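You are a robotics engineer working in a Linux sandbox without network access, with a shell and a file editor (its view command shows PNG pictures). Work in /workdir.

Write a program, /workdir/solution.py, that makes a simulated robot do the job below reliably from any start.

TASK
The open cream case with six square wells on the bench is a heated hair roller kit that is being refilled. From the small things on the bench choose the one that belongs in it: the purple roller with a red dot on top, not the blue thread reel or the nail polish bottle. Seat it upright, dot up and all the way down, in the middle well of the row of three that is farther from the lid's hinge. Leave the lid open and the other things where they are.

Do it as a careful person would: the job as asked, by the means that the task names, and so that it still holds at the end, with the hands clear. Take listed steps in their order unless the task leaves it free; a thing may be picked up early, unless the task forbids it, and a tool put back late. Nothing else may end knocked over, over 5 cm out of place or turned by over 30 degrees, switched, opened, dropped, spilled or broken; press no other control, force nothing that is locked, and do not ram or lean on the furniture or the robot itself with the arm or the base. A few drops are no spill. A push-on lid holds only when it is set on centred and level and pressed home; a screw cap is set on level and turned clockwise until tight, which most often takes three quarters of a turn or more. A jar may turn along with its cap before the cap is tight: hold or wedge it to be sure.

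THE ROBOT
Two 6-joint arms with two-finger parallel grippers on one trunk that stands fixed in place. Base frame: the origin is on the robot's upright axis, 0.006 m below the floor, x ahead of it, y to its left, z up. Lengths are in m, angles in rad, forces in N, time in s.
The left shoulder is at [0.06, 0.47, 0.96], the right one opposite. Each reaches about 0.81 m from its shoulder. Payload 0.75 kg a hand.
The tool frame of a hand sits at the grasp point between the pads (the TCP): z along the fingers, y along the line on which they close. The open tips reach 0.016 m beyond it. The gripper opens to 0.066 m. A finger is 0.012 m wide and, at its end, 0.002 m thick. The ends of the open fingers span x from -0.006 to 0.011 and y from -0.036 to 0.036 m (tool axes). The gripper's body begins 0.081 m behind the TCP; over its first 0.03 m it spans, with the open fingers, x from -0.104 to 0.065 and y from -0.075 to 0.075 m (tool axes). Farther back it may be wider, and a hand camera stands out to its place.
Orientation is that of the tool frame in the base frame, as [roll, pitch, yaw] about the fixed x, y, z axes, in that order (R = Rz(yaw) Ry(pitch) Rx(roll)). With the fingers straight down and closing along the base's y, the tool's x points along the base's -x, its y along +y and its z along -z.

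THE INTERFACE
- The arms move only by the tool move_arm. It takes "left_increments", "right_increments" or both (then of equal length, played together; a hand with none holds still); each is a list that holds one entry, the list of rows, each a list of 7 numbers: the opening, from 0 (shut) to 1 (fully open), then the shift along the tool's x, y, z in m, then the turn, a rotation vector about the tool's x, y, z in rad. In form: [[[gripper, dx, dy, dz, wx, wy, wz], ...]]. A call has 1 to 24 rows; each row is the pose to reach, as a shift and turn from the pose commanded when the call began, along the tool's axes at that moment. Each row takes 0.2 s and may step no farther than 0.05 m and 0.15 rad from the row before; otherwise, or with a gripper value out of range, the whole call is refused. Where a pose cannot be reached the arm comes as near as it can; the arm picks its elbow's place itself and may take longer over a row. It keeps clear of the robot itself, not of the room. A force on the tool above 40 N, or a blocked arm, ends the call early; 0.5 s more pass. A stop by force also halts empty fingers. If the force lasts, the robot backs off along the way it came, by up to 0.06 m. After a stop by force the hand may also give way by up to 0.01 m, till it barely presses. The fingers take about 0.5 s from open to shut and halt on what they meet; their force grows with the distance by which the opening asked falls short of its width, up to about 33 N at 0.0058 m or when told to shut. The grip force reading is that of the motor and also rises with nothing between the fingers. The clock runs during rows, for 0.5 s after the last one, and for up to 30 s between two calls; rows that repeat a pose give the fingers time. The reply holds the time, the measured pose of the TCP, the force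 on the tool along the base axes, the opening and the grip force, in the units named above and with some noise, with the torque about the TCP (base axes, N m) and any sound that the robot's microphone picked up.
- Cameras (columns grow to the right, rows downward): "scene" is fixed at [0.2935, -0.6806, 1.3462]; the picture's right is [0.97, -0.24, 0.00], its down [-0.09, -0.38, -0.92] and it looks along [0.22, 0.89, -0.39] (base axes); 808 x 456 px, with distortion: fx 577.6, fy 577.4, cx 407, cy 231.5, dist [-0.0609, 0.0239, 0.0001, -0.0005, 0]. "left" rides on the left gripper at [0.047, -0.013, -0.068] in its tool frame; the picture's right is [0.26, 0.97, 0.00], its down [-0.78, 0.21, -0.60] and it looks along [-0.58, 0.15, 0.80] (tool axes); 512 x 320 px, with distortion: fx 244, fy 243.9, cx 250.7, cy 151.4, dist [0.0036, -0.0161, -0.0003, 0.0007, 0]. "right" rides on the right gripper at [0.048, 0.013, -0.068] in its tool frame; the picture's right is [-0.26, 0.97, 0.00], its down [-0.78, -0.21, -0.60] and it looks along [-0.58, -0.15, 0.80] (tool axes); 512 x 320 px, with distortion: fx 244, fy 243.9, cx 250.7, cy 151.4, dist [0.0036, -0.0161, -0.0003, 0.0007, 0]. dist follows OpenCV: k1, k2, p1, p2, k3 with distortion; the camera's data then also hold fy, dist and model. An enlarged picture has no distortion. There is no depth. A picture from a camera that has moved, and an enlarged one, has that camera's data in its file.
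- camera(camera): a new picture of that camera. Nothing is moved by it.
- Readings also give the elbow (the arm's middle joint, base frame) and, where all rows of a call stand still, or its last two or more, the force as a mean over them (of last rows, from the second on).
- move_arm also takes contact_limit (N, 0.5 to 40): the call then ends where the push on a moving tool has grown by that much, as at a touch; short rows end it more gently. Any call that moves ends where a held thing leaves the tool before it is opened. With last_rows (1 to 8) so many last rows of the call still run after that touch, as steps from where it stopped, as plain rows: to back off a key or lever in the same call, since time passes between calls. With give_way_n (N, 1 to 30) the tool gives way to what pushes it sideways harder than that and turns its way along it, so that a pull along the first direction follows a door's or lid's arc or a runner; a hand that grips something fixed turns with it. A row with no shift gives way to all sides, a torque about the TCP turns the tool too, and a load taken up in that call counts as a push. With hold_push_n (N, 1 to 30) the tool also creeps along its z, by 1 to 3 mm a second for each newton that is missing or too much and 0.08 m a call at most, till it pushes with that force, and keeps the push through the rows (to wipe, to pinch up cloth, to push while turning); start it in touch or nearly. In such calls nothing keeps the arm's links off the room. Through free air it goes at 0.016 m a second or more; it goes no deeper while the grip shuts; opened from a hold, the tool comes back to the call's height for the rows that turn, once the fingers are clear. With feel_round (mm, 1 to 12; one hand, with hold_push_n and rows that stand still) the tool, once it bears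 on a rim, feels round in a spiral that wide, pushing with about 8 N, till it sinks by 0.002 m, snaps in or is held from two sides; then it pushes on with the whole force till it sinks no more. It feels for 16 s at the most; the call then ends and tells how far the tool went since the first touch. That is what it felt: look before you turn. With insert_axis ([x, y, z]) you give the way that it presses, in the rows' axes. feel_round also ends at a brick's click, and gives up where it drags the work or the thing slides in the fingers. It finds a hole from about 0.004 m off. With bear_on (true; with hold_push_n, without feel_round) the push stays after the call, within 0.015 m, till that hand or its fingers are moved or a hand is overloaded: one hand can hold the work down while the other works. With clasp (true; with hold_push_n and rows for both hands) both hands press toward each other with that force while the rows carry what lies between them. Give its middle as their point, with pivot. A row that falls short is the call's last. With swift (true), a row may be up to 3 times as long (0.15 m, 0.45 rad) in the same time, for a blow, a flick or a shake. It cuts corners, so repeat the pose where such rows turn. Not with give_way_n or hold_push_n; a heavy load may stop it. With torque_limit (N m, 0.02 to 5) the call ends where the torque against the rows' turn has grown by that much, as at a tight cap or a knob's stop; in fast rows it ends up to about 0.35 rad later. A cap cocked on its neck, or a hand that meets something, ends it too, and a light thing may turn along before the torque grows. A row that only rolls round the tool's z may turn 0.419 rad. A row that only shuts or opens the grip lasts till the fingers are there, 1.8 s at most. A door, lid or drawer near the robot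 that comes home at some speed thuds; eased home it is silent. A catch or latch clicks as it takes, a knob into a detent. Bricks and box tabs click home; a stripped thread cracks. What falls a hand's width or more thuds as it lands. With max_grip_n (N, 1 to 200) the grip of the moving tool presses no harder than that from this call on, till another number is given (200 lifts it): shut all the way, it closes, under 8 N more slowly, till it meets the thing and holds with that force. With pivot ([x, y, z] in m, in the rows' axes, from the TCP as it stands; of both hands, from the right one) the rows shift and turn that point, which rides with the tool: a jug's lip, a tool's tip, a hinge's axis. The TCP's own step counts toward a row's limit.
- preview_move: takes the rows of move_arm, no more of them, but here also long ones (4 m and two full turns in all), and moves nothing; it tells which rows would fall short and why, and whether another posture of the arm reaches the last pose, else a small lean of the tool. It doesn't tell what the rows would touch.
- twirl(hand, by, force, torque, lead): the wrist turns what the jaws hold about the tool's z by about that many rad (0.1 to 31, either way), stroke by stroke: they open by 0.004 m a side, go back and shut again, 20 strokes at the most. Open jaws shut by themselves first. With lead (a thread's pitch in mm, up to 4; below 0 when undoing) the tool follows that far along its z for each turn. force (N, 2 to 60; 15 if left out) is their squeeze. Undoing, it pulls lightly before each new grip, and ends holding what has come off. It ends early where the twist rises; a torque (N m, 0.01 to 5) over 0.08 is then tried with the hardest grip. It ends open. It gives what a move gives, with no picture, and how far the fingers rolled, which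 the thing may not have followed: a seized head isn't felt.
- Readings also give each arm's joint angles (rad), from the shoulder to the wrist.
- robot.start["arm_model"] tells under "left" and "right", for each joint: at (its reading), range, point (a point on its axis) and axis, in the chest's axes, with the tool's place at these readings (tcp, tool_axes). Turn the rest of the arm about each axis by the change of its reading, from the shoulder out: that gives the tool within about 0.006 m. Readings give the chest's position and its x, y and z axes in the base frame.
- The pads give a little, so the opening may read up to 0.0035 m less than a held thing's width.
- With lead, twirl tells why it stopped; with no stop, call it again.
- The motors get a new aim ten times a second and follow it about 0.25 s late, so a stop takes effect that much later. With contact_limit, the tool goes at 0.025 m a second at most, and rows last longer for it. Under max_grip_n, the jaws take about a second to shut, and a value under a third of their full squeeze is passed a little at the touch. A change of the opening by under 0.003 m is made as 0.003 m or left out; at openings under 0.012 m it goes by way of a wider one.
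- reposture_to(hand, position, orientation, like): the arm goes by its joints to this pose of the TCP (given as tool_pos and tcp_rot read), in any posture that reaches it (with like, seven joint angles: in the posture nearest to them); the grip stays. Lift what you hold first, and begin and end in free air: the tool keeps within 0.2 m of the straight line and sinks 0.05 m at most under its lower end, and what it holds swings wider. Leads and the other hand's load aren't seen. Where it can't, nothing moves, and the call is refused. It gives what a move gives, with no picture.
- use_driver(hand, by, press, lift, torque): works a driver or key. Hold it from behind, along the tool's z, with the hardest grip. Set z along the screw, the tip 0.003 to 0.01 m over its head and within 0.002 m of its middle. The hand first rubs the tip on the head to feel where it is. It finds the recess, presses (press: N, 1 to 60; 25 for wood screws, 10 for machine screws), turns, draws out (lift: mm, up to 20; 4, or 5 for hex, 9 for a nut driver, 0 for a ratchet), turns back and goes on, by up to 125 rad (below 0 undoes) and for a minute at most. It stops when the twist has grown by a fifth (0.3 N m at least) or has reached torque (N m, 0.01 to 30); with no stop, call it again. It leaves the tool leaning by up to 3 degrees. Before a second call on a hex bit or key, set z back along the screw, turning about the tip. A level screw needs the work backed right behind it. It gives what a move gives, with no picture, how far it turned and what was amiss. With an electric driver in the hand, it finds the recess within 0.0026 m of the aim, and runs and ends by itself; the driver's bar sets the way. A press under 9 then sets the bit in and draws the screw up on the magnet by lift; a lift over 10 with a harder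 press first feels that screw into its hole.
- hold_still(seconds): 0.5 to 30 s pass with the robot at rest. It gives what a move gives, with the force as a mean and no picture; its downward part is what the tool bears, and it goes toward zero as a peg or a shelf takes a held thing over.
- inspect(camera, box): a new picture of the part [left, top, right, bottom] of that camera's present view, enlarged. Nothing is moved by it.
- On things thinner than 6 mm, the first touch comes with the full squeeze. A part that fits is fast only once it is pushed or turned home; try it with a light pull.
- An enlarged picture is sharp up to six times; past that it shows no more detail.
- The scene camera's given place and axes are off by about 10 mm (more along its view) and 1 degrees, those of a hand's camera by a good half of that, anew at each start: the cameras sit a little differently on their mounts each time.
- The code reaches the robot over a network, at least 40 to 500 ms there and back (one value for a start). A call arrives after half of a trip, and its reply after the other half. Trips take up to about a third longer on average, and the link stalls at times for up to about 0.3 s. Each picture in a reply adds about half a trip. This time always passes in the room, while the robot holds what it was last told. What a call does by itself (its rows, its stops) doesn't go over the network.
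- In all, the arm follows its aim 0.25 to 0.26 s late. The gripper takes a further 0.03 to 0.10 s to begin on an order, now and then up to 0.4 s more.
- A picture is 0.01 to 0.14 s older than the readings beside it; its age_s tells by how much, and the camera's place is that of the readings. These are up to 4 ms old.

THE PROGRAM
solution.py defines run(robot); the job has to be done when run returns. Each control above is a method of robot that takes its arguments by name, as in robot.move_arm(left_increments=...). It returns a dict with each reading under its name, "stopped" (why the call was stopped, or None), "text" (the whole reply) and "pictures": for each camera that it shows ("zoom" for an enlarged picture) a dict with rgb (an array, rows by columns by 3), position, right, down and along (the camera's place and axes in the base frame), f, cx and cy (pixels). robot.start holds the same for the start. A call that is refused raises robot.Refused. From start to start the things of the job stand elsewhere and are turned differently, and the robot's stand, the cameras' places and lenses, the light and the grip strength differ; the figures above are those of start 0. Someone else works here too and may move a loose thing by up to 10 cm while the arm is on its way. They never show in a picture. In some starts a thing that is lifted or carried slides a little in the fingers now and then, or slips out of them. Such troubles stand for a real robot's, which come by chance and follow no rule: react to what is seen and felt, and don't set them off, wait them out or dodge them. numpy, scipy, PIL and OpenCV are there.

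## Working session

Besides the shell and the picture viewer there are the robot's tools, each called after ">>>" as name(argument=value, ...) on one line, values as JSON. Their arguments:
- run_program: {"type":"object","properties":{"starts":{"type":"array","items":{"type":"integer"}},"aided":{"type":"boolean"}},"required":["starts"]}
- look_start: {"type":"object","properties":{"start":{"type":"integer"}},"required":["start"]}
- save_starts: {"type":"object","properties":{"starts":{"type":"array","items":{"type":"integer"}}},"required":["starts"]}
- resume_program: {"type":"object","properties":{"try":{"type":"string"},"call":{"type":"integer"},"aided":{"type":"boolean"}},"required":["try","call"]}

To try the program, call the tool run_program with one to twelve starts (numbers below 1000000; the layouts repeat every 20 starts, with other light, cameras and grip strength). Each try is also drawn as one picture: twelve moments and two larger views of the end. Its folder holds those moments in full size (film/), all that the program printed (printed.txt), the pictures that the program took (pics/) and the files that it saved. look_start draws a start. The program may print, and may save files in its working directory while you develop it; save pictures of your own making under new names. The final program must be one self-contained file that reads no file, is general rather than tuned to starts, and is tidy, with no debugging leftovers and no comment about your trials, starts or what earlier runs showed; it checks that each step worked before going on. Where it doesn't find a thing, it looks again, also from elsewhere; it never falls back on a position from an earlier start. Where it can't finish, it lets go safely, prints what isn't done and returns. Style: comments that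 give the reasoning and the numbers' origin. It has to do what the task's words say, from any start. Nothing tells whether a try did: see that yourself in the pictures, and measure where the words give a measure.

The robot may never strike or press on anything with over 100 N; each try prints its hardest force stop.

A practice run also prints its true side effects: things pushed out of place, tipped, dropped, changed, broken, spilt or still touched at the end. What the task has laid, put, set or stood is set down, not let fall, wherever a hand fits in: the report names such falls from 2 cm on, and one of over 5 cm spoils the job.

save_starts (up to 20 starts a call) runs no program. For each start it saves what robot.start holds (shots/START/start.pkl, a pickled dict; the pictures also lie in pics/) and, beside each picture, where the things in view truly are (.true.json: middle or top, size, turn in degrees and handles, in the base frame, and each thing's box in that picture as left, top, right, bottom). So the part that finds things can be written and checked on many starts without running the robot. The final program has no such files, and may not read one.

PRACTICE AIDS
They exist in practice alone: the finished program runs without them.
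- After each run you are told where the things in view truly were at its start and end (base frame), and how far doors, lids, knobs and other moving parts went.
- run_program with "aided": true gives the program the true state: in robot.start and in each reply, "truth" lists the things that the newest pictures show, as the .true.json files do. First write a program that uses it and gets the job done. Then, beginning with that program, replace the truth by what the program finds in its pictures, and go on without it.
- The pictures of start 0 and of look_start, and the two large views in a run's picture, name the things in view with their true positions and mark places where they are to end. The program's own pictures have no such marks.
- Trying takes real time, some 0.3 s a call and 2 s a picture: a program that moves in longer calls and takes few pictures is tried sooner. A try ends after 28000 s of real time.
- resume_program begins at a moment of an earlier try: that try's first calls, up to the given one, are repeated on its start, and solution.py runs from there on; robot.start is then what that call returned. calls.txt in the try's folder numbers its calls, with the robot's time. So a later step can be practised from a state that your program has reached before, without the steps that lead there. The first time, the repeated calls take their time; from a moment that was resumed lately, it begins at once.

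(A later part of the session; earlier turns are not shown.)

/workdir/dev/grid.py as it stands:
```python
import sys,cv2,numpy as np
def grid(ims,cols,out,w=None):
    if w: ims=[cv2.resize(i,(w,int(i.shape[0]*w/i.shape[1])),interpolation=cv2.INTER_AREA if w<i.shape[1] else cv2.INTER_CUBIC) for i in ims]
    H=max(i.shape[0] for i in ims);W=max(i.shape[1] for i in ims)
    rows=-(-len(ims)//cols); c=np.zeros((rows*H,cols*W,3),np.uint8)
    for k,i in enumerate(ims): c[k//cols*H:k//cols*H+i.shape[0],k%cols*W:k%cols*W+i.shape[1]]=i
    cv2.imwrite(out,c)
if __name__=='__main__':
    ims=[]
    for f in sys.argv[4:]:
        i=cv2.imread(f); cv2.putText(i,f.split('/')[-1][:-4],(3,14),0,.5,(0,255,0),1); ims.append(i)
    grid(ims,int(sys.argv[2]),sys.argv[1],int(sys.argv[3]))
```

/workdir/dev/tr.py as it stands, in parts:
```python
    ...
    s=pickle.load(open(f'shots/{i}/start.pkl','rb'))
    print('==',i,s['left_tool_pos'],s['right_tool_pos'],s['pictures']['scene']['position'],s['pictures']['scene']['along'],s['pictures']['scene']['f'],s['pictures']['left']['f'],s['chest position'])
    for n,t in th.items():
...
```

```bash
cd /workdir; sed "s/'size.*//" runs/003_start9/printed.txt | head -42 | cut -c1-175; P=runs/003_start9/pics; ls $P/*.png | head -14; python3 dev/grid.py dev/b.png 3 512 $(ls $P/*.png | sed -n '4,12p')
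```

```text
park right t 2.6 err mm [ 1.1  0.  -3. ] deg [-0.1  0.7  0.1] None [10.5, 8.2, 4.0] []
pre left t 5.9 err mm [-3.3  2.   1.4] deg [0.3 0.5 0. ] None [-15.6, 15.0, -1.5] []
pre tcp [0.4869 0.0143 0.9804] [{'name': 'hair roller', 'centre': [0.545, -0.046, 0.887], 
pre left t 7.8 err mm [ 0.5 -2.3  0.1] deg [-0.5  0.  -0.1] None [-20.0, 19.3, -2.0] []
pre2 tcp [ 0.5181 -0.0192  0.9391] [{'name': 'hair roller', 'centre': [0.587, -0.092, 0.887], 
at left t 9.8 err mm [ 0.4 -0.6  0.6] deg [-0.2 -0.5 -0.2] None [-22.8, 24.1, -0.9] []
at left t 11.1 err mm [ 0.6 -0.1  0.1] deg [0.2 0.  0.1] None [-20.2, 21.6, 0.2] []
at tcp [ 0.5456 -0.0461  0.8991] [{'name': 'hair roller', 'centre': [0.587, -0.092, 0.887], 
shut [0, 0, 0] t 12.6 moved [ 0.2 -0.3 -0.6] [ 0.3  0.1 -0. ] None [-24.2, 24.1, -0.1] 0.0 26.3 [0.817, 0.915, 0.0, 0.84, -0.005, 0.611, 0.002]
shut tcp [ 0.5458 -0.0464  0.8985] [{'name': 'hair roller', 'centre': [0.587, -0.092, 0.887], 
lift [0, 0, 80] t 14.6 moved [-0.4  0.  53.5] [ 1.4  1.4 -0. ] None [-8.5, 8.3, -8.6] 0.0 25.5 [0.817, 0.915, 0.0, 0.644, -0.005, 0.841, 0.002]
lift tcp [ 0.5454 -0.0464  0.952 ] [{'name': 'hair roller', 'centre': [0.587, -0.092, 0.887], 
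hover left t 17.3 err mm [ 0.3 -2.   2.9] deg [-0.7  0.2  0. ] None [18.9, -15.7, -0.4] []
hover tcp [0.5433 0.114  0.9819] [{'name': 'hair roller', 'centre': [0.587, -0.092, 0.887], 
 [0, 0, 0] t 18.4 moved [0.  0.1 0. ] [-0.   0.   0.1] None [18.7, -15.2, 0.0] 0.0 26.2 [0.632, 0.403, 0.0, 1.473, 0.017, 0.476, -0.007]
 [0, 0, 0] t 19.3 moved [0. 0. 0.] [0. 0. 0.] None [18.8, -16.2, 0.9] 0.0 26.0 [0.632, 0.403, 0.0, 1.473, 0.017, 0.476, -0.007]
 [0, 0, 0] t 20.2 moved [0. 0. 0.] [0. 0. 0.] None [18.7, -14.9, 0.8] 0.0 26.1 [0.632, 0.403, 0.0, 1.473, 0.017, 0.476, -0.007]
 [3, 0, 0] t 21.1 moved [ 1.1  1.6 -0.1] [ 0.  -0.  -0.1] None [0.1, -1.9, -6.2] 0.0 25.7 [0.628, 0.403, 0.0, 1.473, 0.023, 0.476, -0.016]
 [3, 0, 0] t 21.9 moved [3.1 0.9 3.8] [-0.2 -0.3 -0. ] None [-7.8, 5.7, -8.5] 0.0 25.9 [0.623, 0.403, 0.0, 1.464, 0.031, 0.48, -0.028]
 [3, 0, 0] t 22.9 moved [2.3 0.4 3.6] [-0.3 -0.3  0. ] None [-10.6, 5.7, -6.7] 0.0 25.6 [0.618, 0.403, 0.0, 1.456, 0.038, 0.483, -0.035]
 [-3, 0, 0] t 23.8 moved [0.1 0.  0.1] [0. 0. 0.] None [7.0, -4.5, -0.7] 0.0 25.7 [0.618, 0.403, 0.0, 1.456, 0.038, 0.483, -0.035]
 [-3, 0, 0] t 24.6 moved [-1.   1.1 -2.6] [0.3 0.1 0.2] None [16.4, -11.3, 1.8] 0.0 26.0 [0.62, 0.403, 0.0, 1.461, 0.031, 0.482, -0.028]
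 [-3, 0, 0] t 25.5 moved [-2.4 -0.7 -3.4] [0.2 0.3 0. ] None [20.3, -12.0, 0.6] 0.0 25.3 [0.623, 0.403, 0.0, 1.47, 0.026, 0.478, -0.019]
 [0, 3, 0] t 26.4 moved [-1.6  0.3 -1.3] [-0.   0.1 -0.2] None [19.3, -15.2, 0.5] 0.0 25.5 [0.623, 0.4, 0.0, 1.478, 0.031, 0.475, -0.026]
 [0, 3, 0] t 27.4 moved [-0.5  2.8 -0.1] [-0.1  0.   0. ] None [19.0, -14.0, -0.3] 0.0 25.6 [0.62, 0.393, 0.0, 1.489, 0.04, 0.471, -0.035]
 [0, 3, 0] t 28.2 moved [ 0.1  3.8 -0.2] [0.1 0.  0.1] None [19.7, -14.5, 0.6] 0.0 26.2 [0.613, 0.386, 0.0, 1.499, 0.051, 0.468, -0.051]
 [0, -3, 0] t 29.1 moved [ 0.   0.4 -0.1] [0. 0. 0.] None [10.4, -6.8, -2.9] 0.0 25.8 [0.613, 0.386, 0.0, 1.501, 0.047, 0.468, -0.045]
 [0, -3, 0] t 30.0 moved [-0.6 -0.8  0.2] [-0.  -0.   0.1] None [-1.8, 3.5, -6.7] 0.0 25.3 [0.616, 0.386, 0.0, 1.501, 0.038, 0.468, -0.035]
 [0, -3, 0] t 30.9 moved [-0.2 -3.8  3.6] [-0.2 -0.5 -0. ] None [-6.2, 6.1, -7.3] 0.0 25.9 [0.621, 0.386, 0.0, 1.492, 0.028, 0.468, -0.023]
 [0, 0, 3] t 31.8 moved [-0.1 -0.5  1.6] [ 0.1  0.1 -0. ] None [-5.0, 5.2, -7.9] 0.0 25.8 [0.623, 0.386, 0.0, 1.485, 0.026, 0.476, -0.021]
 [0, 0, 3] t 32.6 moved [0.2 0.  1.4] [0.1 0.2 0. ] None [-3.8, 5.3, -7.9] 0.0 25.8 [0.623, 0.386, 0.0, 1.48, 0.024, 0.485, -0.019]
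 [0, 0, 3] t 33.5 moved [-1.2 -0.1 -0.2] [0.2 0.2 0. ] None [-2.7, 2.7, -9.4] 0.0 25.6 [0.625, 0.386, 0.0, 1.477, 0.023, 0.494, -0.016]
 [0, 0, -3] t 34.4 moved [ 0.2 -0.2  0.4] [0. 0. 0.] None [2.1, -0.5, -4.1] 0.0 25.4 [0.625, 0.386, 0.0, 1.477, 0.023, 0.494, -0.016]
 [0, 0, -3] t 35.3 moved [ 0.9 -0.7  1.1] [-0.2 -0.3 -0. ] None [8.6, -4.9, -0.2] 0.0 25.9 [0.625, 0.386, 0.0, 1.477, 0.023, 0.487, -0.016]
 [0, 0, -3] t 36.1 moved [ 1.  -0.7  1.3] [-0.3 -0.5  0. ] None [8.9, -6.5, 1.4] 0.0 26.2 [0.625, 0.386, 0.0, 1.477, 0.023, 0.476, -0.016]
hover left t 37.4 err mm [ 0.2 -0.3 16.4] deg [-1.2 -1.3  0.1] None [3.8, -1.9, 7.5] []
hover tcp [0.5432 0.1157 0.9854] [{'name': 'hair roller', 'centre': [0.587, -0.092, 0.887], 
down [0, 0, -5] t 38.9 moved [-0.2  0.1 -3.9] [-0.  0. -0.] None [2.9, -2.6, 7.4] 0.0 26.0 [0.632, 0.391, 0.0, 1.506, 0.007, 0.429, -0.003]
down tcp [0.543  0.1158 0.9815] [{'name': 'hair roller', 'centre': [0.587, -0.092, 0.887], 
down [0, 0, -5] t 40.0 moved [ 0.2 -0.5 -4.9] [ 0.   0.  -0.1] None [3.0, -2.9, 7.2] 0.0 25.9 [0.632, 0.398, 0.0, 1.513, 0.01, 0.414, -0.007]
down tcp [0.5432 0.1153 0.9766] [{'name': 'hair roller', 'centre': [0.587, -0.092, 0.887], 
down [0, 0, -5] t 41.1 moved [ 0.5 -0.2 -5.9] [0. 0. 0.] None [2.8, -2.9, 7.5] 0.0 26.4 [0.632, 0.405, 0.0, 1.52, 0.01, 0.4, -0.007]
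runs/003_start9/pics/000_left.png
runs/003_start9/pics/000_right.png
runs/003_start9/pics/000_scene.png
runs/003_start9/pics/004_left.png
runs/003_start9/pics/006_left.png
runs/003_start9/pics/010_left.png
runs/003_start9/pics/012_left.png
runs/003_start9/pics/013_zoom.png
runs/003_start9/pics/015_left.png
runs/003_start9/pics/018_left.png
runs/003_start9/pics/044_left.png
runs/003_start9/pics/045_zoom.png
runs/003_start9/pics/048_left.png
runs/003_start9/pics/050_left.png
```

View /workdir/dev/b.png

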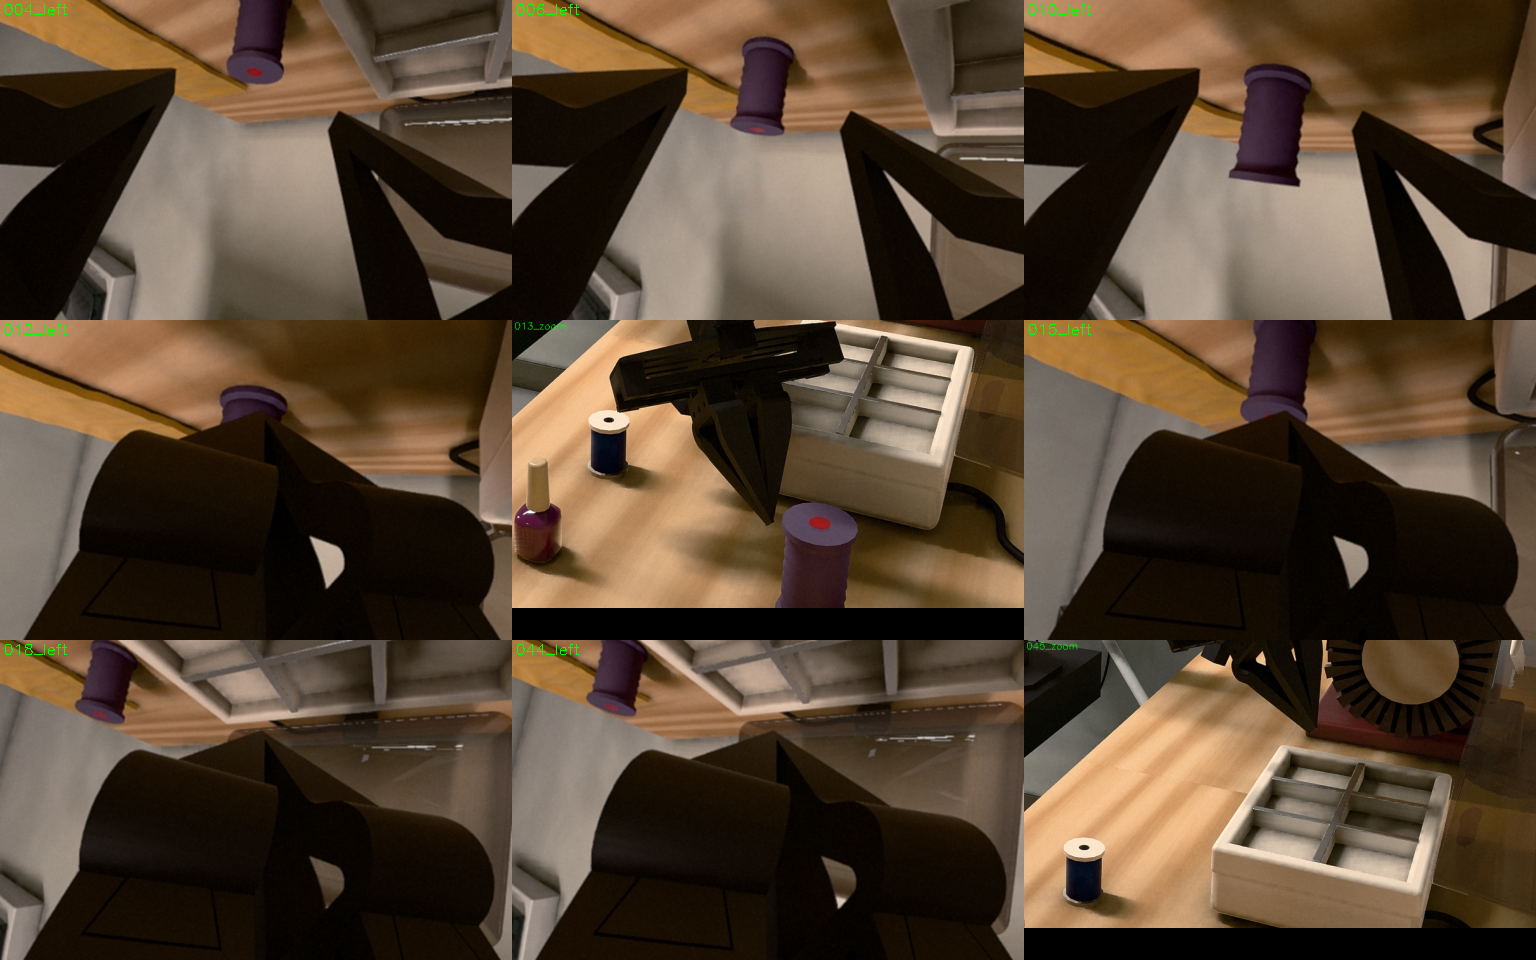

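```bash
cd /workdir; python3 - <<'E'
import pickle
for i in range(20):
    s=pickle.load(open(f'shots/{i}/start.pkl','rb'))
    if i in(0,1,8,12,18): print(i,[(c,p['f'],p['cx'],p['cy'],list(p.get('dist',[]))[:2],p.get('model'),p['rgb'].shape) for c,p in s['pictures'].items() if c!='right'])
E
cat > dev/kin.py <<'E'
import numpy as np, pickle
from scipy.spatial.transform import Rotation as Rot
def turn(v): return Rot.from_rotvec(v).as_matrix()
def turn_of(R): return Rot.from_matrix(R).as_rotvec()
def tool_rot(az,tilt,roll=0):
    return (Rot.from_euler('z',az)*Rot.from_euler('y',np.pi-tilt)*Rot.from_euler('z',roll)).as_matrix()
class Chain:
    def __init__(s,start,side):
        m=start['arm_model'][side]; o=np.array(start['chest position']); A=np.array(start['chest axes'])
        use=[j for j,a in enumerate(m['axis']) if np.linalg.norm(a)>.5]; s.use=use
        s.q0=np.array(m['at'])[use]; s.range=np.array(m['range'])[use]
        s.P=np.array(m['point'])[use]@A+o; s.A=np.array(m['axis'])[use]@A; s.A/=np.linalg.norm(s.A,axis=1)[:,None]
        s.p0=np.array(m['tcp'])@A+o; s.R0=Rot.from_matrix((np.array(m['tool_axes'])@A).T).as_matrix()
    def fk(s,q):
        Rs=turn(s.A*(q-s.q0)[:,None]); R=np.eye(3); t=np.zeros(3); ax=[];pt=[]
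        for Rj,P,A in zip(Rs,s.P,s.A):
            ax.append(R@A); pt.append(R@P+t); t=t+R@(P-Rj@P); R=R@Rj
        p=R@s.p0+t; ax=np.array(ax)
        return p,R@s.R0,np.vstack([np.cross(ax,p-np.array(pt)).T,ax.T])
    def ik(s,p,R,q):
        for _ in range(40):
            p1,R1,J=s.fk(q); e=np.r_[p-p1,turn_of(R@R1.T)]
            if np.abs(e).max()<1e-5: break
            dq=np.linalg.solve(J.T@J+1e-6*np.eye(6),J.T@e); q=q+dq*min(1,.3/np.abs(dq).max())
        return q
E
cp dev/kin.py solution.py; cat >> solution.py <<'E'
LOG=[]
class Arm:
    def __init__(s,robot,h):
        s.r=robot;s.h=h;s.c=Chain(robot.start,h);s.read(robot.start);s.pc,s.Rc=s.p,s.R;s.g=1
    def read(s,rep): s.p=np.array(rep[s.h+'_tool_pos']);s.R=Rot.from_euler('xyz',rep[s.h+'_tcp_rot']).as_matrix()
    def go(s,p,R=None,v=.025,**kw):
        R=s.Rc if R is None else R
        d=s.Rc.T@(p-s.pc); w=turn_of(s.Rc.T@R)
        n=min(22,int(max(1,np.ceil(np.linalg.norm(d)/v),np.ceil(np.linalg.norm(w)/.12))))
        rows=[[float(x) for x in [s.g,*(d*k/n),*(w*k/n)]] for k in range(1,n+1)]
        rows+=[rows[-1]]*2
        rep=s.r.move_arm(**{s.h+'_increments':[rows]},**kw); s.read(rep); s.pc,s.Rc=p,R
        LOG.append(('move',s.h,p,R,rep))
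        if rep['stopped']: print('STOP',rep['text'])
        return rep
def snap(robot,cam,box=None):
    r=robot.inspect(camera=cam,box=box) if box else robot.camera(camera=cam); LOG.append(('pic',cam,r))
    return {t['name']:t for t in r['truth']}
def zoom(robot,p,size):
    c=robot.start['pictures']['scene']; Q=np.array([c['right'],c['down'],c['along']])@(p-c['position'])
    u,v=Q[:2]/Q[2]*c['f']+[c['cx'],c['cy']]; h=size/Q[2]*c['f']
    return snap(robot,'scene',[int(max(0,u-h)),int(max(0,v-h)),int(min(808,u+h)),int(min(456,v+h))])
def run(robot):
    LOG.append(('start',robot.start))
    T={t['name']:t for t in robot.start['truth']}
    L=Arm(robot,'left'); A=Arm(robot,'right')
    L.go(np.array([.28,.25,1.1]))
    def plan():
        r=np.array(T['hair roller']['centre'])+[0,0,.012]; d=r-A.c.P[1]; az=np.arctan2(d[1],d[0])
        for tilt in np.radians(np.arange(30,66,5)):
            R=tool_rot(az,tilt)
            if np.linalg.norm(d-.2*R[:,2])<.56: break
        print('tilt',np.degrees(tilt)); return r,R
    p=np.array([.45,-.13,1.0]); v=p-robot.start['pictures']['scene']['position']; az=np.arctan2(v[1],v[0])%np.pi
    for a in (az,az-np.pi/2):
        A.go(p,tool_rot(a,0)); zoom(robot,p+[0,0,.06],.09)
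    for back in (.1,.05,.04,0):
        r,R=plan(); A.go(r-back*R[:,2]-[0,0,.01],R); T.update(snap(robot,'right')); print(back,A.p,r)
    A.g=0; rep=A.go(A.pc); print('shut',rep['right_opening'],rep['right_grip_force']); print(A.p,snap(robot,'right').get('hair roller')); zoom(robot,r,.06)
    A.go(A.pc+[0,0,.08]); print(A.p,snap(robot,'right').get('hair roller')); zoom(robot,A.p,.06)
    rng=np.random.default_rng(0); p0=np.array([.5,-.2,1.0]); d=p0-A.c.P[1]; R0=tool_rot(np.arctan2(d[1],d[0]),np.arccos(-R[2,2]))
    for k in range(25):
        rep=A.go(p0+rng.uniform(-1,1,3)*[.05,.05,.03],turn(rng.uniform(-.1,.1,3))@R0)
        print(rep['right_opening'],end=' ')
    print(A.p,snap(robot,'right').get('hair roller'))
    pickle.dump(LOG,open('log.pkl','wb'))
E
```

```text
0 [('scene', 577.6, 407.0, 231.5, [np.float64(-0.0609), np.float64(0.0239)], 'radial', (456, 808, 3)), ('left', 244.0, 250.7, 151.4, [np.float64(0.0036), np.float64(-0.0161)], 'radial', (320, 512, 3))]
1 [('scene', 577.6, 407.0, 231.5, [np.float64(-0.0609), np.float64(0.0239)], 'radial', (456, 808, 3)), ('left', 244.0, 250.7, 151.4, [np.float64(0.0036), np.float64(-0.0161)], 'radial', (320, 512, 3))]
8 [('scene', 569.5, 407.0, 231.5, [np.float64(-0.0609), np.float64(0.0239)], 'radial', (456, 808, 3)), ('left', 244.0, 250.7, 151.4, [np.float64(0.0036), np.float64(-0.0161)], 'radial', (320, 512, 3))]
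12 [('scene', 577.6, 407.0, 231.5, [np.float64(-0.0609), np.float64(0.0239)], 'radial', (456, 808, 3)), ('left', 244.0, 250.7, 151.4, [np.float64(0.0036), np.float64(-0.0161)], 'radial', (320, 512, 3))]
18 [('scene', 577.6, 407.0, 231.5, [np.float64(-0.0609), np.float64(0.0239)], 'radial', (456, 808, 3)), ('left', 244.0, 250.7, 151.4, [np.float64(0.0036), np.float64(-0.0161)], 'radial', (320, 512, 3))]
```

>>> run_program(starts=[0,13], aided=true)

```text
start 0: the program ran to its end; ended at 67 s after 45 calls; force stops 0; side effects: roller is still touched; picture: runs/004_start0/film.png
truly, at the start (base frame, m): hair roller middle [0.549, -0.137, 0.888], turned -27.0 degrees; roller set front middle well top [0.598, 0.078, 0.9], turned -94.0 degrees; lid middle [0.455, -0.133, 0.906], turned 176.0 degrees; nail polish bottle middle [0.455, -0.133, 0.873], turned 176.0 degrees; thread reel middle [0.462, -0.023, 0.876], turned 176.0 degrees; roller set switch middle [0.553, 0.021, 0.881], turned to -0.0 degrees (shut 0.0, open 16.0); shoe duster middle [0.573, -0.277, 0.859], its own corners [[0.707, -0.212, 0.86], [0.45, -0.203, 0.859], [0.441, -0.335, 0.859], [0.698, -0.343, 0.861]], 100% lying open; heated roller set middle [0.629, 0.076, 0.885], turned -94.0 degrees; polishing brush middle [0.663, 0.29, 0.981], turned to 0.0 degrees (shut 0.0, open 360.0)
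truly, at the end (base frame, m): hair roller middle [0.494, -0.156, 0.946], turned -10.0 degrees; roller set front middle well top [0.598, 0.078, 0.9], turned -94.0 degrees; lid middle [0.455, -0.133, 0.906], turned 176.0 degrees; nail polish bottle middle [0.455, -0.133, 0.873], turned 176.0 degrees; thread reel middle [0.462, -0.023, 0.876], turned 176.0 degrees; shoe duster middle [0.573, -0.277, 0.859], its own corners [[0.707, -0.212, 0.86], [0.45, -0.203, 0.859], [0.441, -0.335, 0.859], [0.698, -0.343, 0.861]], 100% lying open; roller set switch middle [0.553, 0.021, 0.881], turned to -0.0 degrees (shut 0.0, open 16.0); heated roller set middle [0.629, 0.076, 0.885], turned -94.0 degrees; heated roller set cord middle [0.759, -0.002, 0.866]; heated roller set lid middle [0.747, 0.069, 0.989], turned to 88.6 degrees (shut 0.0, open 100.0); shoe polisher switch middle [0.594, 0.419, 0.955], turned to -0.0 degrees (shut 0.0, open 16.0); polishing brush middle [0.663, 0.29, 0.981], turned to 0.0 degrees (shut 0.0, open 360.0); heated roller set plug middle [0.825, 0.065, 0.873], turned -1.0 degrees
truly, parts that move: roller set switch turns from 0 (shut) to 16 (open) degrees: -0 at the start, -0 to -0 on the way, -0 at the end; polishing brush turns from 0 (shut) to 360 (open) degrees: 0 at the start, 0 to 0 on the way, 0 at the end; shoe polisher switch turns from 0 (shut) to 16 (open) degrees: -0 at the start, -0 to -0 on the way, -0 at the end; heated roller set lid turns from 0 (shut) to 100 (open) degrees: 88.6 at the start, 88.6 to 88.6 on the way, 88.6 at the end; locker four door turns from 0 (shut) to 88 (open) degrees: 0 at the start, 0 to 0 on the way, 0 at the end
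tilt 29.999999999999996
0.1 [ 0.5075 -0.163   0.9632] [ 0.549 -0.137  0.9  ]
tilt 29.999999999999996
0.05 [ 0.5252 -0.151   0.9333] [ 0.549 -0.137  0.9  ]
tilt 29.999999999999996
0.04 [ 0.5297 -0.1482  0.9244] [ 0.549 -0.137  0.9  ]
tilt 29.999999999999996
0 [ 0.5459 -0.1374  0.8897] [ 0.549 -0.137  0.9  ]
shut 0.0408 32.7
[ 0.5463 -0.1372  0.8898] {'name': 'hair roller', 'centre': [0.548, -0.135, 0.888], 'size': [0.042, 0.042, 0.064], 'yaw': -27.0, 'tilt': 0, 'foot_top_z': [0.856, 0.92]}
[ 0.5466 -0.1363  0.9461] {'name': 'hair roller', 'centre': [0.548, -0.134, 0.944], 'size': [0.042, 0.042, 0.064], 'yaw': -26.0, 'tilt': 2, 'foot_top_z': [0.911, 0.977]}
0.0406 0.0406 0.0403 0.0403 0.0403 0.0403 0.04 0.04 0.04 0.04 0.04 0.04 0.0396 0.0396 0.0396 0.0396 0.0396 0.0396 0.0396 0.0396 0.0396 0.0396 0.0396 0.0396 0.0396 [ 0.4915 -0.1595  0.9586] {'name': 'hair roller', 'centre': [0.494, -0.156, 0.946], 'size': [0.042, 0.042, 0.064], 'yaw': -10.0, 'tilt': 5, 'foot_top_z': [0.912, 0.981]}

start 13: the program ran to its end; ended at 76 s after 45 calls; force stops 0; side effects: roller is still touched; picture: runs/004_start13/film.png
truly, at the start (base frame, m): hair roller middle [0.582, -0.15, 0.881], turned -167.0 degrees; roller set front middle well top [0.567, 0.051, 0.893], turned -96.0 degrees; thread reel middle [0.426, -0.044, 0.869], turned 174.0 degrees; roller set switch middle [0.518, -0.004, 0.875], turned to -0.0 degrees (shut 0.0, open 16.0); lid middle [0.414, -0.153, 0.899], turned 174.0 degrees; nail polish bottle middle [0.414, -0.153, 0.866], turned 174.0 degrees; heated roller set middle [0.597, 0.047, 0.878], turned -96.0 degrees; polishing brush middle [0.641, 0.259, 0.974], turned to 0.0 degrees (shut 0.0, open 360.0)
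truly, at the end (base frame, m): hair roller middle [0.497, -0.16, 0.957], turned -163.0 degrees; roller set front middle well top [0.567, 0.051, 0.893], turned -96.0 degrees; lid middle [0.414, -0.153, 0.899], turned 174.0 degrees; nail polish bottle middle [0.414, -0.153, 0.866], turned 174.0 degrees; thread reel middle [0.426, -0.044, 0.869], turned 174.0 degrees; shoe duster middle [0.525, -0.303, 0.852], its own corners [[0.662, -0.244, 0.854], [0.405, -0.223, 0.852], [0.39, -0.355, 0.853], [0.647, -0.375, 0.854]], 100% lying open; roller set switch middle [0.518, -0.004, 0.875], turned to -0.0 degrees (shut 0.0, open 16.0); heated roller set middle [0.597, 0.047, 0.878], turned -96.0 degrees; heated roller set cord middle [0.719, -0.046, 0.859]; heated roller set lid middle [0.724, 0.033, 0.976], turned to 96.6 degrees (shut 0.0, open 100.0); heated roller set plug middle [0.807, -0.004, 0.866], turned -11.0 degrees; polishing brush middle [0.641, 0.259, 0.974], turned to 0.0 degrees (shut 0.0, open 360.0); shoe polisher middle [0.649, 0.328, 0.966], turned -96.0 degrees
truly, parts that move: roller set switch turns from 0 (shut) to 16 (open) degrees: -0 at the start, -0 to -0 on the way, -0 at the end; polishing brush turns from 0 (shut) to 360 (open) degrees: 0 at the start, 0 to 0 on the way, 0 at the end; heated roller set lid turns from 0 (shut) to 100 (open) degrees: 96.6 at the start, 96.6 to 96.6 on the way, 96.6 at the end
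tilt 29.999999999999996
0.1 [ 0.5381 -0.176   0.946 ] [ 0.582 -0.15   0.893]
tilt 29.999999999999996
0.05 [ 0.5556 -0.1667  0.9167] [ 0.582 -0.15   0.893]
tilt 29.999999999999996
0.04 [ 0.56   -0.1648  0.909 ] [ 0.582 -0.15   0.893]
tilt 29.999999999999996
0 [ 0.5782 -0.1548  0.8753] [ 0.582 -0.15   0.893]
shut 0.0414 33.2
[ 0.5797 -0.1541  0.8748] {'name': 'hair roller', 'centre': [0.583, -0.15, 0.882], 'size': [0.042, 0.042, 0.064], 'yaw': -167.0, 'tilt': 1, 'foot_top_z': [0.849, 0.914]}
[ 0.5807 -0.1549  0.927 ] {'name': 'hair roller', 'centre': [0.585, -0.152, 0.934], 'size': [0.042, 0.042, 0.064], 'yaw': -168.0, 'tilt': 2, 'foot_top_z': [0.901, 0.967]}
0.0414 0.0414 0.0414 0.0414 0.0414 0.0414 0.0414 0.0412 0.0412 0.0412 0.0412 0.0412 0.0412 0.0412 0.0412 0.0412 0.0412 0.0412 0.0412 0.0412 0.0412 0.0412 0.0412 0.0412 0.0412 [ 0.4927 -0.1621  0.9506] {'name': 'hair roller', 'centre': [0.497, -0.16, 0.957], 'size': [0.042, 0.042, 0.064], 'yaw': -163.0, 'tilt': 2, 'foot_top_z': [0.924, 0.99]}
```

```bash
cd /workdir; cat > dev/fric.py <<'E'
import sys; from kin import *
import matplotlib; matplotlib.use('Agg'); import matplotlib.pyplot as plt
fig,ax=plt.subplots(4,6,figsize=(18,10))
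for n,f in enumerate(['004_start0','005_start13']):
    L=pickle.load(open(f'runs/{f}/log.pkl','rb')); c=Chain(L[0][1],'right'); q=c.q0; D=[]
    for e in L[1:]:
        if e[0]=='move' and e[1]=='right':
            rep=e[4]; qr=np.array(rep['right_joint angles'])[c.use]; p,R,J=c.fk(qr)
            pm=np.array(rep['right_tool_pos']);Rm=Rot.from_euler('xyz',rep['right_tcp_rot']).as_matrix()
            qm=c.ik(pm,Rm,qr); qc=c.ik(e[2],e[3],qr); tau=J.T@np.r_[rep.get('right_mean force',rep['right_ft_force']),rep['right_ft_torque']]
            D.append([qm-q,qc-qm,tau,np.r_[p-pm,0,0,0]]); q=qm
    D=np.array(D); print(f,'fk err',np.abs(D[:,3]).max(0))
    for j in range(6):
        ax[2*n,j].scatter(np.clip(D[:,0,j],-.3,.3),D[:,1,j],c=np.arange(len(D))); ax[2*n+1,j].scatter(D[:,2,j],D[:,1,j],c=np.arange(len(D)))
plt.tight_layout(); plt.savefig('dev/a.png',dpi=80)
E
python3 dev/fric.py; P=runs/004_start0/pics; Q=runs/005_start13/pics; python3 dev/grid.py dev/b.png 2 808 $P/*zoom.png; python3 dev/grid.py dev/c.png 3 512 $(ls $P/*right.png | tail -6)  $(ls $Q/*right.png | tail -3)
```

```text
Traceback (most recent call last):
  File "/workdir/dev/fric.py", line 2, in <module>
    import matplotlib; matplotlib.use('Agg'); import matplotlib.pyplot as plt
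    ^^^^^^^^^^^^^^^^^
ModuleNotFoundError: No module named 'matplotlib'
ls: cannot access 'runs/005_start13/pics/*right.png': No such file or directory
```

View /workdir/dev/b.png

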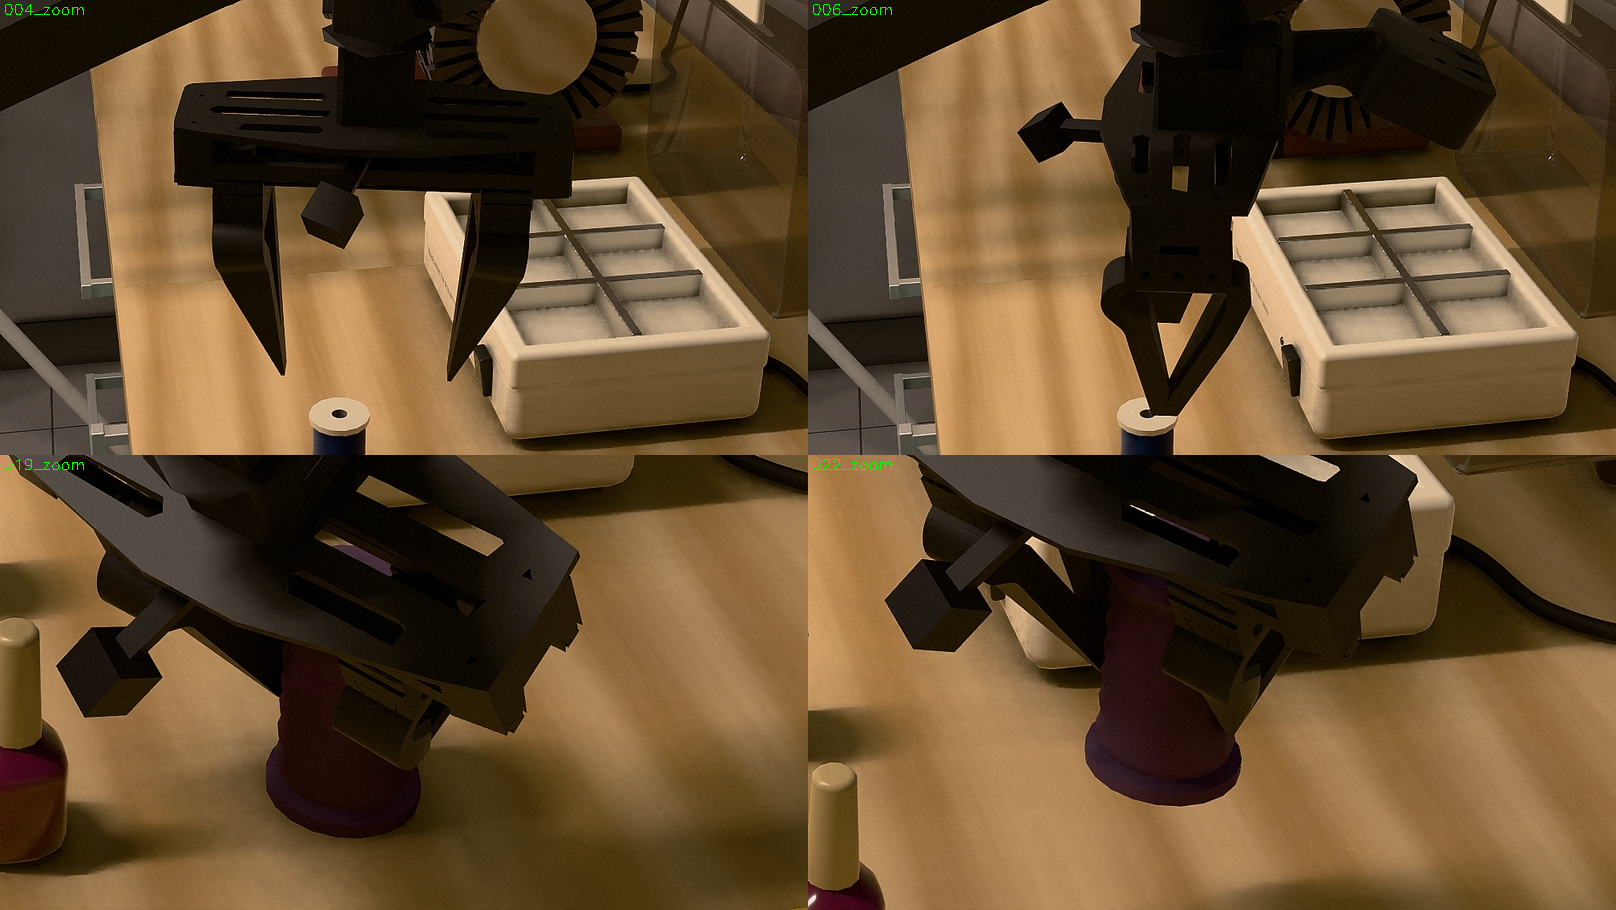

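View /workdir/dev/c.png

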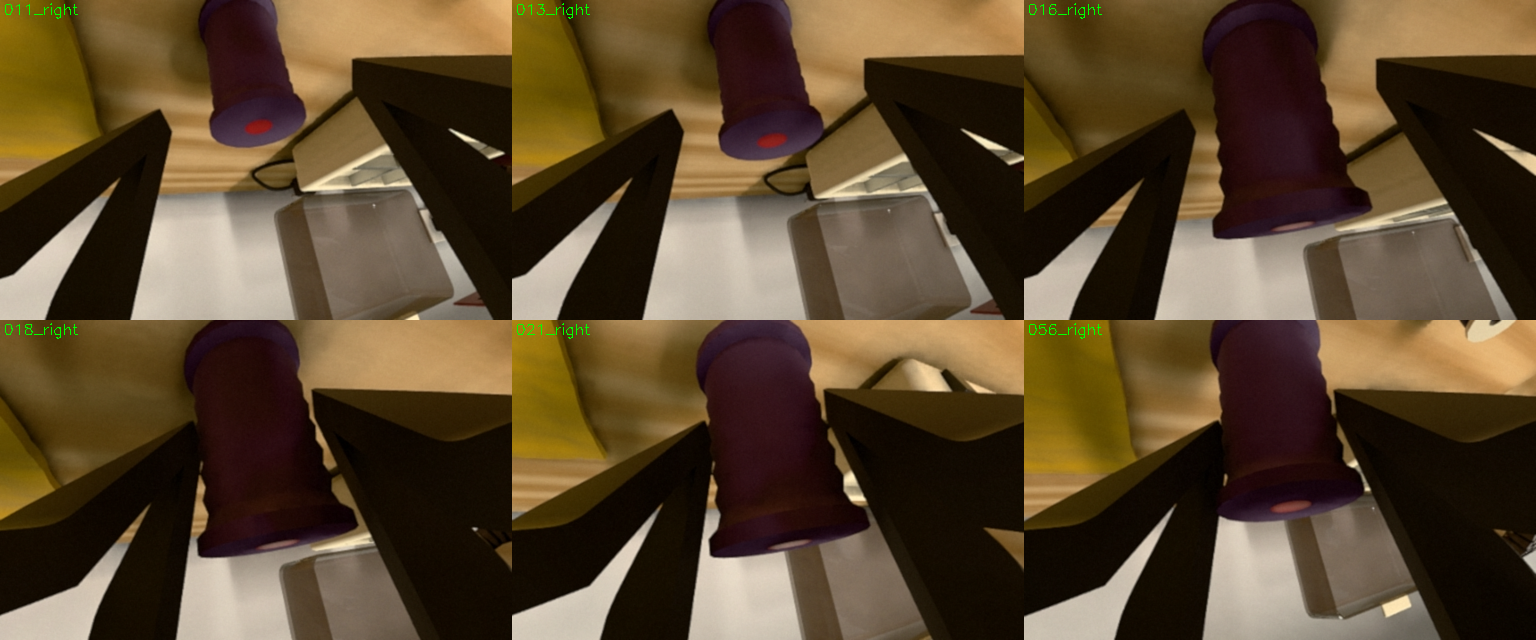

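```bash
cd /workdir; cat > dev/fric.py <<'E'
import sys; from kin import *
np.set_printoptions(linewidth=200,suppress=True,precision=1)
for n,f in enumerate(['004_start0','004_start13']):
    L=pickle.load(open(f'runs/{f}/log.pkl','rb')); c=Chain(L[0][1],'right'); q=c.q0; D=[]
    for e in L[1:]:
        if e[0]=='move' and e[1]=='right':
            rep=e[4]; qr=np.array(rep['right_joint angles'])[c.use]; p,R,J=c.fk(qr)
            pm=np.array(rep['right_tool_pos']);Rm=Rot.from_euler('xyz',rep['right_tcp_rot']).as_matrix()
            qm=c.ik(pm,Rm,qr); qc=c.ik(e[2],e[3],qr); tau=J.T@np.r_[rep.get('right_mean force',rep['right_ft_force']),rep['right_ft_torque']]
            D.append([qm-q,qc-qm,tau,np.r_[p-pm,0,0,0]]); q=qm
    D=np.array(D); print(f,'fk err',np.abs(D[:,3]).max(0)*1000)
    for j in range(6):
        a=D[D[:,0,j]>.01,1,j]*1000;b=D[D[:,0,j]<-.01,1,j]*1000
        k=np.polyfit(D[:,2,j],D[:,1,j],1)
        print(j,'+ %.1f sd %.1f  - %.1f sd %.1f'%(a.mean(),a.std(),b.mean(),b.std()),'kp %.0f off %.1f res %.1f'%(1/k[0],k[1]*1000,1000*np.std(np.polyval(k,D[:,2,j])-D[:,1,j])))
        if j in(1,2): print(a,b)
E
python3 dev/fric.py
```

```text
004_start0 fk err [0.6 0.6 1.  0.  0.  0. ]
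0 + 4.3 sd 1.2  - -2.0 sd 1.3 kp -172 off 1.1 res 2.1
1 + 7.6 sd 2.0  - -27.7 sd 2.9 kp -18740 off -7.6 res 17.0
[ 4.7  7.1  4.5  6.3  9.8  6.   7.6 12.3  6.1  6.7  8.9  8.6  8.9  8.1  8. ] [-27.3 -35.  -31.  -27.9 -24.9 -24.9 -27.7 -27.5 -24.4 -26.7 -27.7]
2 + 4.5 sd 2.7  - -11.0 sd 4.2 kp -656 off -2.8 res 3.8
[ 4.   7.3  7.   2.   3.3  5.1  4.   8.5 -1.1  6.4  2.5] [ -2.1 -10.8  -6.5 -10.2  -9.1  -4.5 -17.4 -14.   -7.7 -11.7 -18.   -8.3 -11.6 -15.4 -12.2 -17.9 -11.7 -11.9  -8. ]
3 + -4.9 sd 2.4  - -8.2 sd 4.3 kp 288 off -5.1 res 3.6
4 + 4.4 sd 3.6  - -3.9 sd 2.8 kp 1922 off -0.3 res 4.6
5 + 5.3 sd 3.9  - 0.2 sd 4.1 kp -494 off 1.2 res 5.2
004_start13 fk err [0.6 0.7 0.8 0.  0.  0. ]
0 + -2.6 sd 2.6  - -7.9 sd 1.6 kp -247 off -4.6 res 3.0
1 + -3.4 sd 2.3  - -41.7 sd 3.2 kp -59429 off -19.7 res 18.2
[-0.4 -1.5  1.2 -0.5 -2.8 -5.4 -3.1 -4.  -3.1 -4.7 -5.1 -7.2 -2.6 -6.3 -5.7] [-40.7 -48.8 -39.5 -43.1 -37.7 -37.8 -44.9 -42.4 -42.4 -38.3 -43.4]
2 + 3.1 sd 4.1  - -16.4 sd 5.0 kp -543 off -6.2 res 5.1
[-1.  -2.3  2.4  2.2  3.2  5.9 12.5  4.1  4.2 -2.7  5.9] [-20.  -22.9 -24.9 -19.3 -17.3 -16.5 -16.5 -19.9 -14.7 -13.1 -19.7 -20.9  -7.5 -17.8 -11.7 -21.   -9.7 -11.6  -6.7]
3 + 29.0 sd 4.7  - 21.4 sd 5.3 kp -346 off 25.5 res 5.8
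4 + 3.7 sd 5.3  - -4.8 sd 4.1 kp 943 off -1.2 res 5.1
5 + -8.7 sd 5.9  - -15.7 sd 5.5 kp 30 off -12.0 res 6.3
```

```bash
cd /workdir; cat > dev/fric.py <<'E'
import sys; from kin import *
from scipy.optimize import least_squares
np.set_printoptions(linewidth=200,suppress=True,precision=1)
for n,f in enumerate(['004_start0','004_start13']):
    L=pickle.load(open(f'runs/{f}/log.pkl','rb')); S=L[0][1]; c=Chain(S,'right')
    p0=np.array(S['right_tool_pos']);R0=Rot.from_euler('xyz',S['right_tcp_rot']).as_matrix()
    E=[];q=c.q0
    for e in L[1:]:
        if e[0]=='move' and e[1]=='right':
            rep=e[4]; qr=np.array(rep['right_joint angles'])[c.use]
            qm=c.ik(np.array(rep['right_tool_pos']),Rot.from_euler('xyz',rep['right_tcp_rot']).as_matrix(),qr); E.append((e[2],e[3],qm,qm-q,rep)); q=qm
    sg=np.array([np.sign(e[3])*(np.abs(e[3])>.01) for e in E])
    def lag(x):
        dR=turn(x[3:6]); return np.array([c.ik(p0+x[:3]+dR@(p-p0),dR@R,qm)-qm for p,R,qm,_,_ in E])
    r=least_squares(lambda x:((lag(x)-sg*x[6:])*np.abs(sg)).ravel(),np.zeros(12),diff_step=None,x_scale=1,jac='3-point')
    print(S['right_tcp_rot'],Rot.from_matrix(turn(r.x[3:6])@R0).as_euler('xyz').round(4).tolist(),r.x*1000,r.fun.reshape(-1,6).std(0)*1000)
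    if n==0:
        for l,e in list(zip(lag(r.x),E))[:22]: print(l*1000,(e[3]*1000).round(),e[4]['right_ft_force'],e[4]['right_ft_torque'])
E
python3 dev/fric.py
```

```text
[-3.133, -0.007, 3.141] [-3.1308, -0.0198, 3.1408] [ 0.8  0.4 -3.7 -2.2 12.8 -0.2  2.9 17.6  7.6  0.9  4.   2.3] [1.2 2.2 3.7 2.9 2.9 3.8]
[-3.2 13.2  2.   4.7 -1.9 -1.9] [ -147.   530.  -517.     1.   -25. -1442.] [-20.2, -16.9, -8.2] [0.16, -0.35, -0.02]
[-2.9 14.1  0.3  4.8 -0.2  3.9] [  -0.   -1.    2.    1.   -2. 1565.] [-1.2, -0.8, 2.3] [-0.27, 0.28, 0.04]
[ -3.9 -17.5   6.7   5.4  -1.9  -9.7] [-117. -245.  612.   -1. -863. -982.] [16.2, 12.4, 0.4] [-0.32, 0.3, -0.01]
[ -3.7  16.9  -7.7   7.4   0.1 -11.2] [  0.  90. -32.  -2. -80.   1.] [-14.6, -9.1, 0.0] [-0.31, 0.3, -0.01]
[-2.6 14.3 -3.4  5.2 -4.7 -8.6] [ -1.  29. -17.   2.  -9.  -3.] [-15.0, -9.2, 0.4] [-0.32, 0.3, 0.03]
[-1.8 16.  -6.8  4.8 -2.9 -7.7] [ -0. 107. -60.   1. -47.  -1.] [-14.9, -10.5, 1.6] [-0.29, 0.33, -0.01]
[-1.6 15.6 -6.4  4.7 -0.9 -7.5] [-0.  0. -0.  0. -2. -0.] [-15.1, -11.6, 0.8] [0.0, 0.18, -0.02]
[ -4.  -25.4  -5.7   6.2   2.4  -8.3] [   1.  -41. -139.   -3.  217.    2.] [-2.7, -0.3, -9.4] [0.26, -0.25, -0.04]
[ -4.8 -20.9  10.3   1.1   2.9  -2.5] [-105. -208.  266.   25.   25. -169.] [16.3, 10.2, -1.5] [0.12, -0.39, 0.0]
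[  3.2 -20.   -1.7   2.   -5.4   2.7] [ 62.  -6. -54.  28. -20. 275.] [6.3, 3.1, -4.2] [-0.31, 0.3, 0.09]
[ -0.2 -14.8 -14.   -7.2  10.1   2.3] [-135.    1.  -61.    5.  145. -272.] [-2.3, -0.4, -9.8] [0.21, -0.3, -0.03]
[  6.2 -17.9   9.6  -9.9  -7.7  11.1] [ 143.  -84.  253.  -93. -202.  152.] [16.8, 9.7, 0.6] [-0.14, 0.39, 0.02]
[ -1.9 -11.5 -11.    1.8   4.    1. ] [-102.   -5. -149.  224.   85. -162.] [-3.5, -0.1, -9.1] [0.01, -0.26, -0.03]
[ 2.7 19.9  4.9 -3.4 -3.7  3.2] [  30.   21.   82. -117. -158.  124.] [2.6, 0.3, 5.7] [-0.14, 0.44, 0.01]
[ 3.2 15.5 -5.  -2.8 -2.6  2.4] [ 143.   31. -209. -153.  241.  193.] [-11.9, -8.8, -4.8] [0.16, -0.09, 0.03]
[ -2.6 -14.7   6.    1.2  -5.   -2.6] [-154.  -72.  289.  221. -307. -312.] [16.0, 9.0, 0.4] [-0.27, 0.32, 0.07]
[ 3.6  9.  -9.4  1.   3.2  1. ] [ 203.    0. -162. -255.  329.  429.] [-9.5, -7.9, -7.0] [0.31, -0.25, -0.01]
[ -1.4 -14.8   7.6  -2.   -5.4   0.1] [-177. -101.  279.  115. -344. -209.] [14.7, 9.8, 0.8] [-0.3, 0.35, -0.02]
[-3.7 17.8 -7.1  5.7 -2.5 -7.7] [ -15.   30.   -6.   72.   -8. -192.] [-14.1, -6.6, -3.5] [-0.03, -0.06, 0.01]
[  1.5  21.9 -15.6   4.1   6.6  -3. ] [ 182.  105. -241. -149.  238.  200.] [-13.2, -10.2, -4.4] [0.32, -0.26, 0.08]
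[-5.1 15.7 -5.6  6.5 -1.7 -9.2] [-48.  47. -87.  95.   4. -91.] [-15.5, -9.6, -5.4] [0.14, -0.36, 0.0]
[-2.  16.6 -8.2 -1.4 -0.1 -3. ] [-148.   39. -100.   70.   45. -132.] [-18.5, -7.8, -7.4] [0.11, -0.36, -0.05]
[3.117, -0.023, 3.14] [-3.1341, -0.0379, 3.1389] [  0.9   1.2   6.3 -32.1  15.   -0.1   2.3  18.9   9.    1.1   4.    2.4] [1.9 2.5 4.2 3.7 4.2 4.3]
```

```bash
cd /workdir; cat > dev/hand.py <<'E'
from kin import *
import cv2
from scipy.optimize import least_squares
L=pickle.load(open('runs/004_start0/log.pkl','rb'))
V=[]
for e in L[1:]:
    if e[0]=='move': rep=e[4]
    elif e[1]=='scene': V.append((e[2]['pictures']['zoom'],np.array(rep['right_tool_pos']),Rot.from_euler('xyz',rep['right_tcp_rot']).as_matrix()))
ims=[]
for k,(c,p,R) in enumerate(V[:2]):
    Rc=np.array([c['right'],c['down'],c['along']])
    def pr(P): Q=(np.array(P)@R.T+p-c['position'])@Rc.T; return Q[...,:2]/Q[...,2:]*c['f']+[c['cx'],c['cy']]
    if k==0: off=np.array([366.5,378])-pr([.006,0,.016]); print(off,pr([[.006,.034,.016],[.006,-.034,.016]])+off)
    im=cv2.resize((255*(c['rgb'][:,:,::-1]/255)**.5).astype(np.uint8),None,fx=1.5,fy=1.5)
    for a in range(-110,81,10):
        for z in range(-130,21,10):
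            P=[0,a/1000,z/1000] if k==0 else [a/1000,0,z/1000]
            u=((pr(P)+off)*1.5).astype(int); cv2.circle(im,tuple(u),2 if a%50==0 or z%50==0 else 1,(0,0,255) if a==0 or z==0 else (0,255,0),-1)
    ims.append(im[:,200:1060])
cv2.imwrite('dev/a.png',np.hstack(ims))
E
python3 dev/hand.py
```

```text
[-32.85489644 -18.68474866] [[284.14139738 376.26223131]
 [449.15219064 379.7439634 ]]
```

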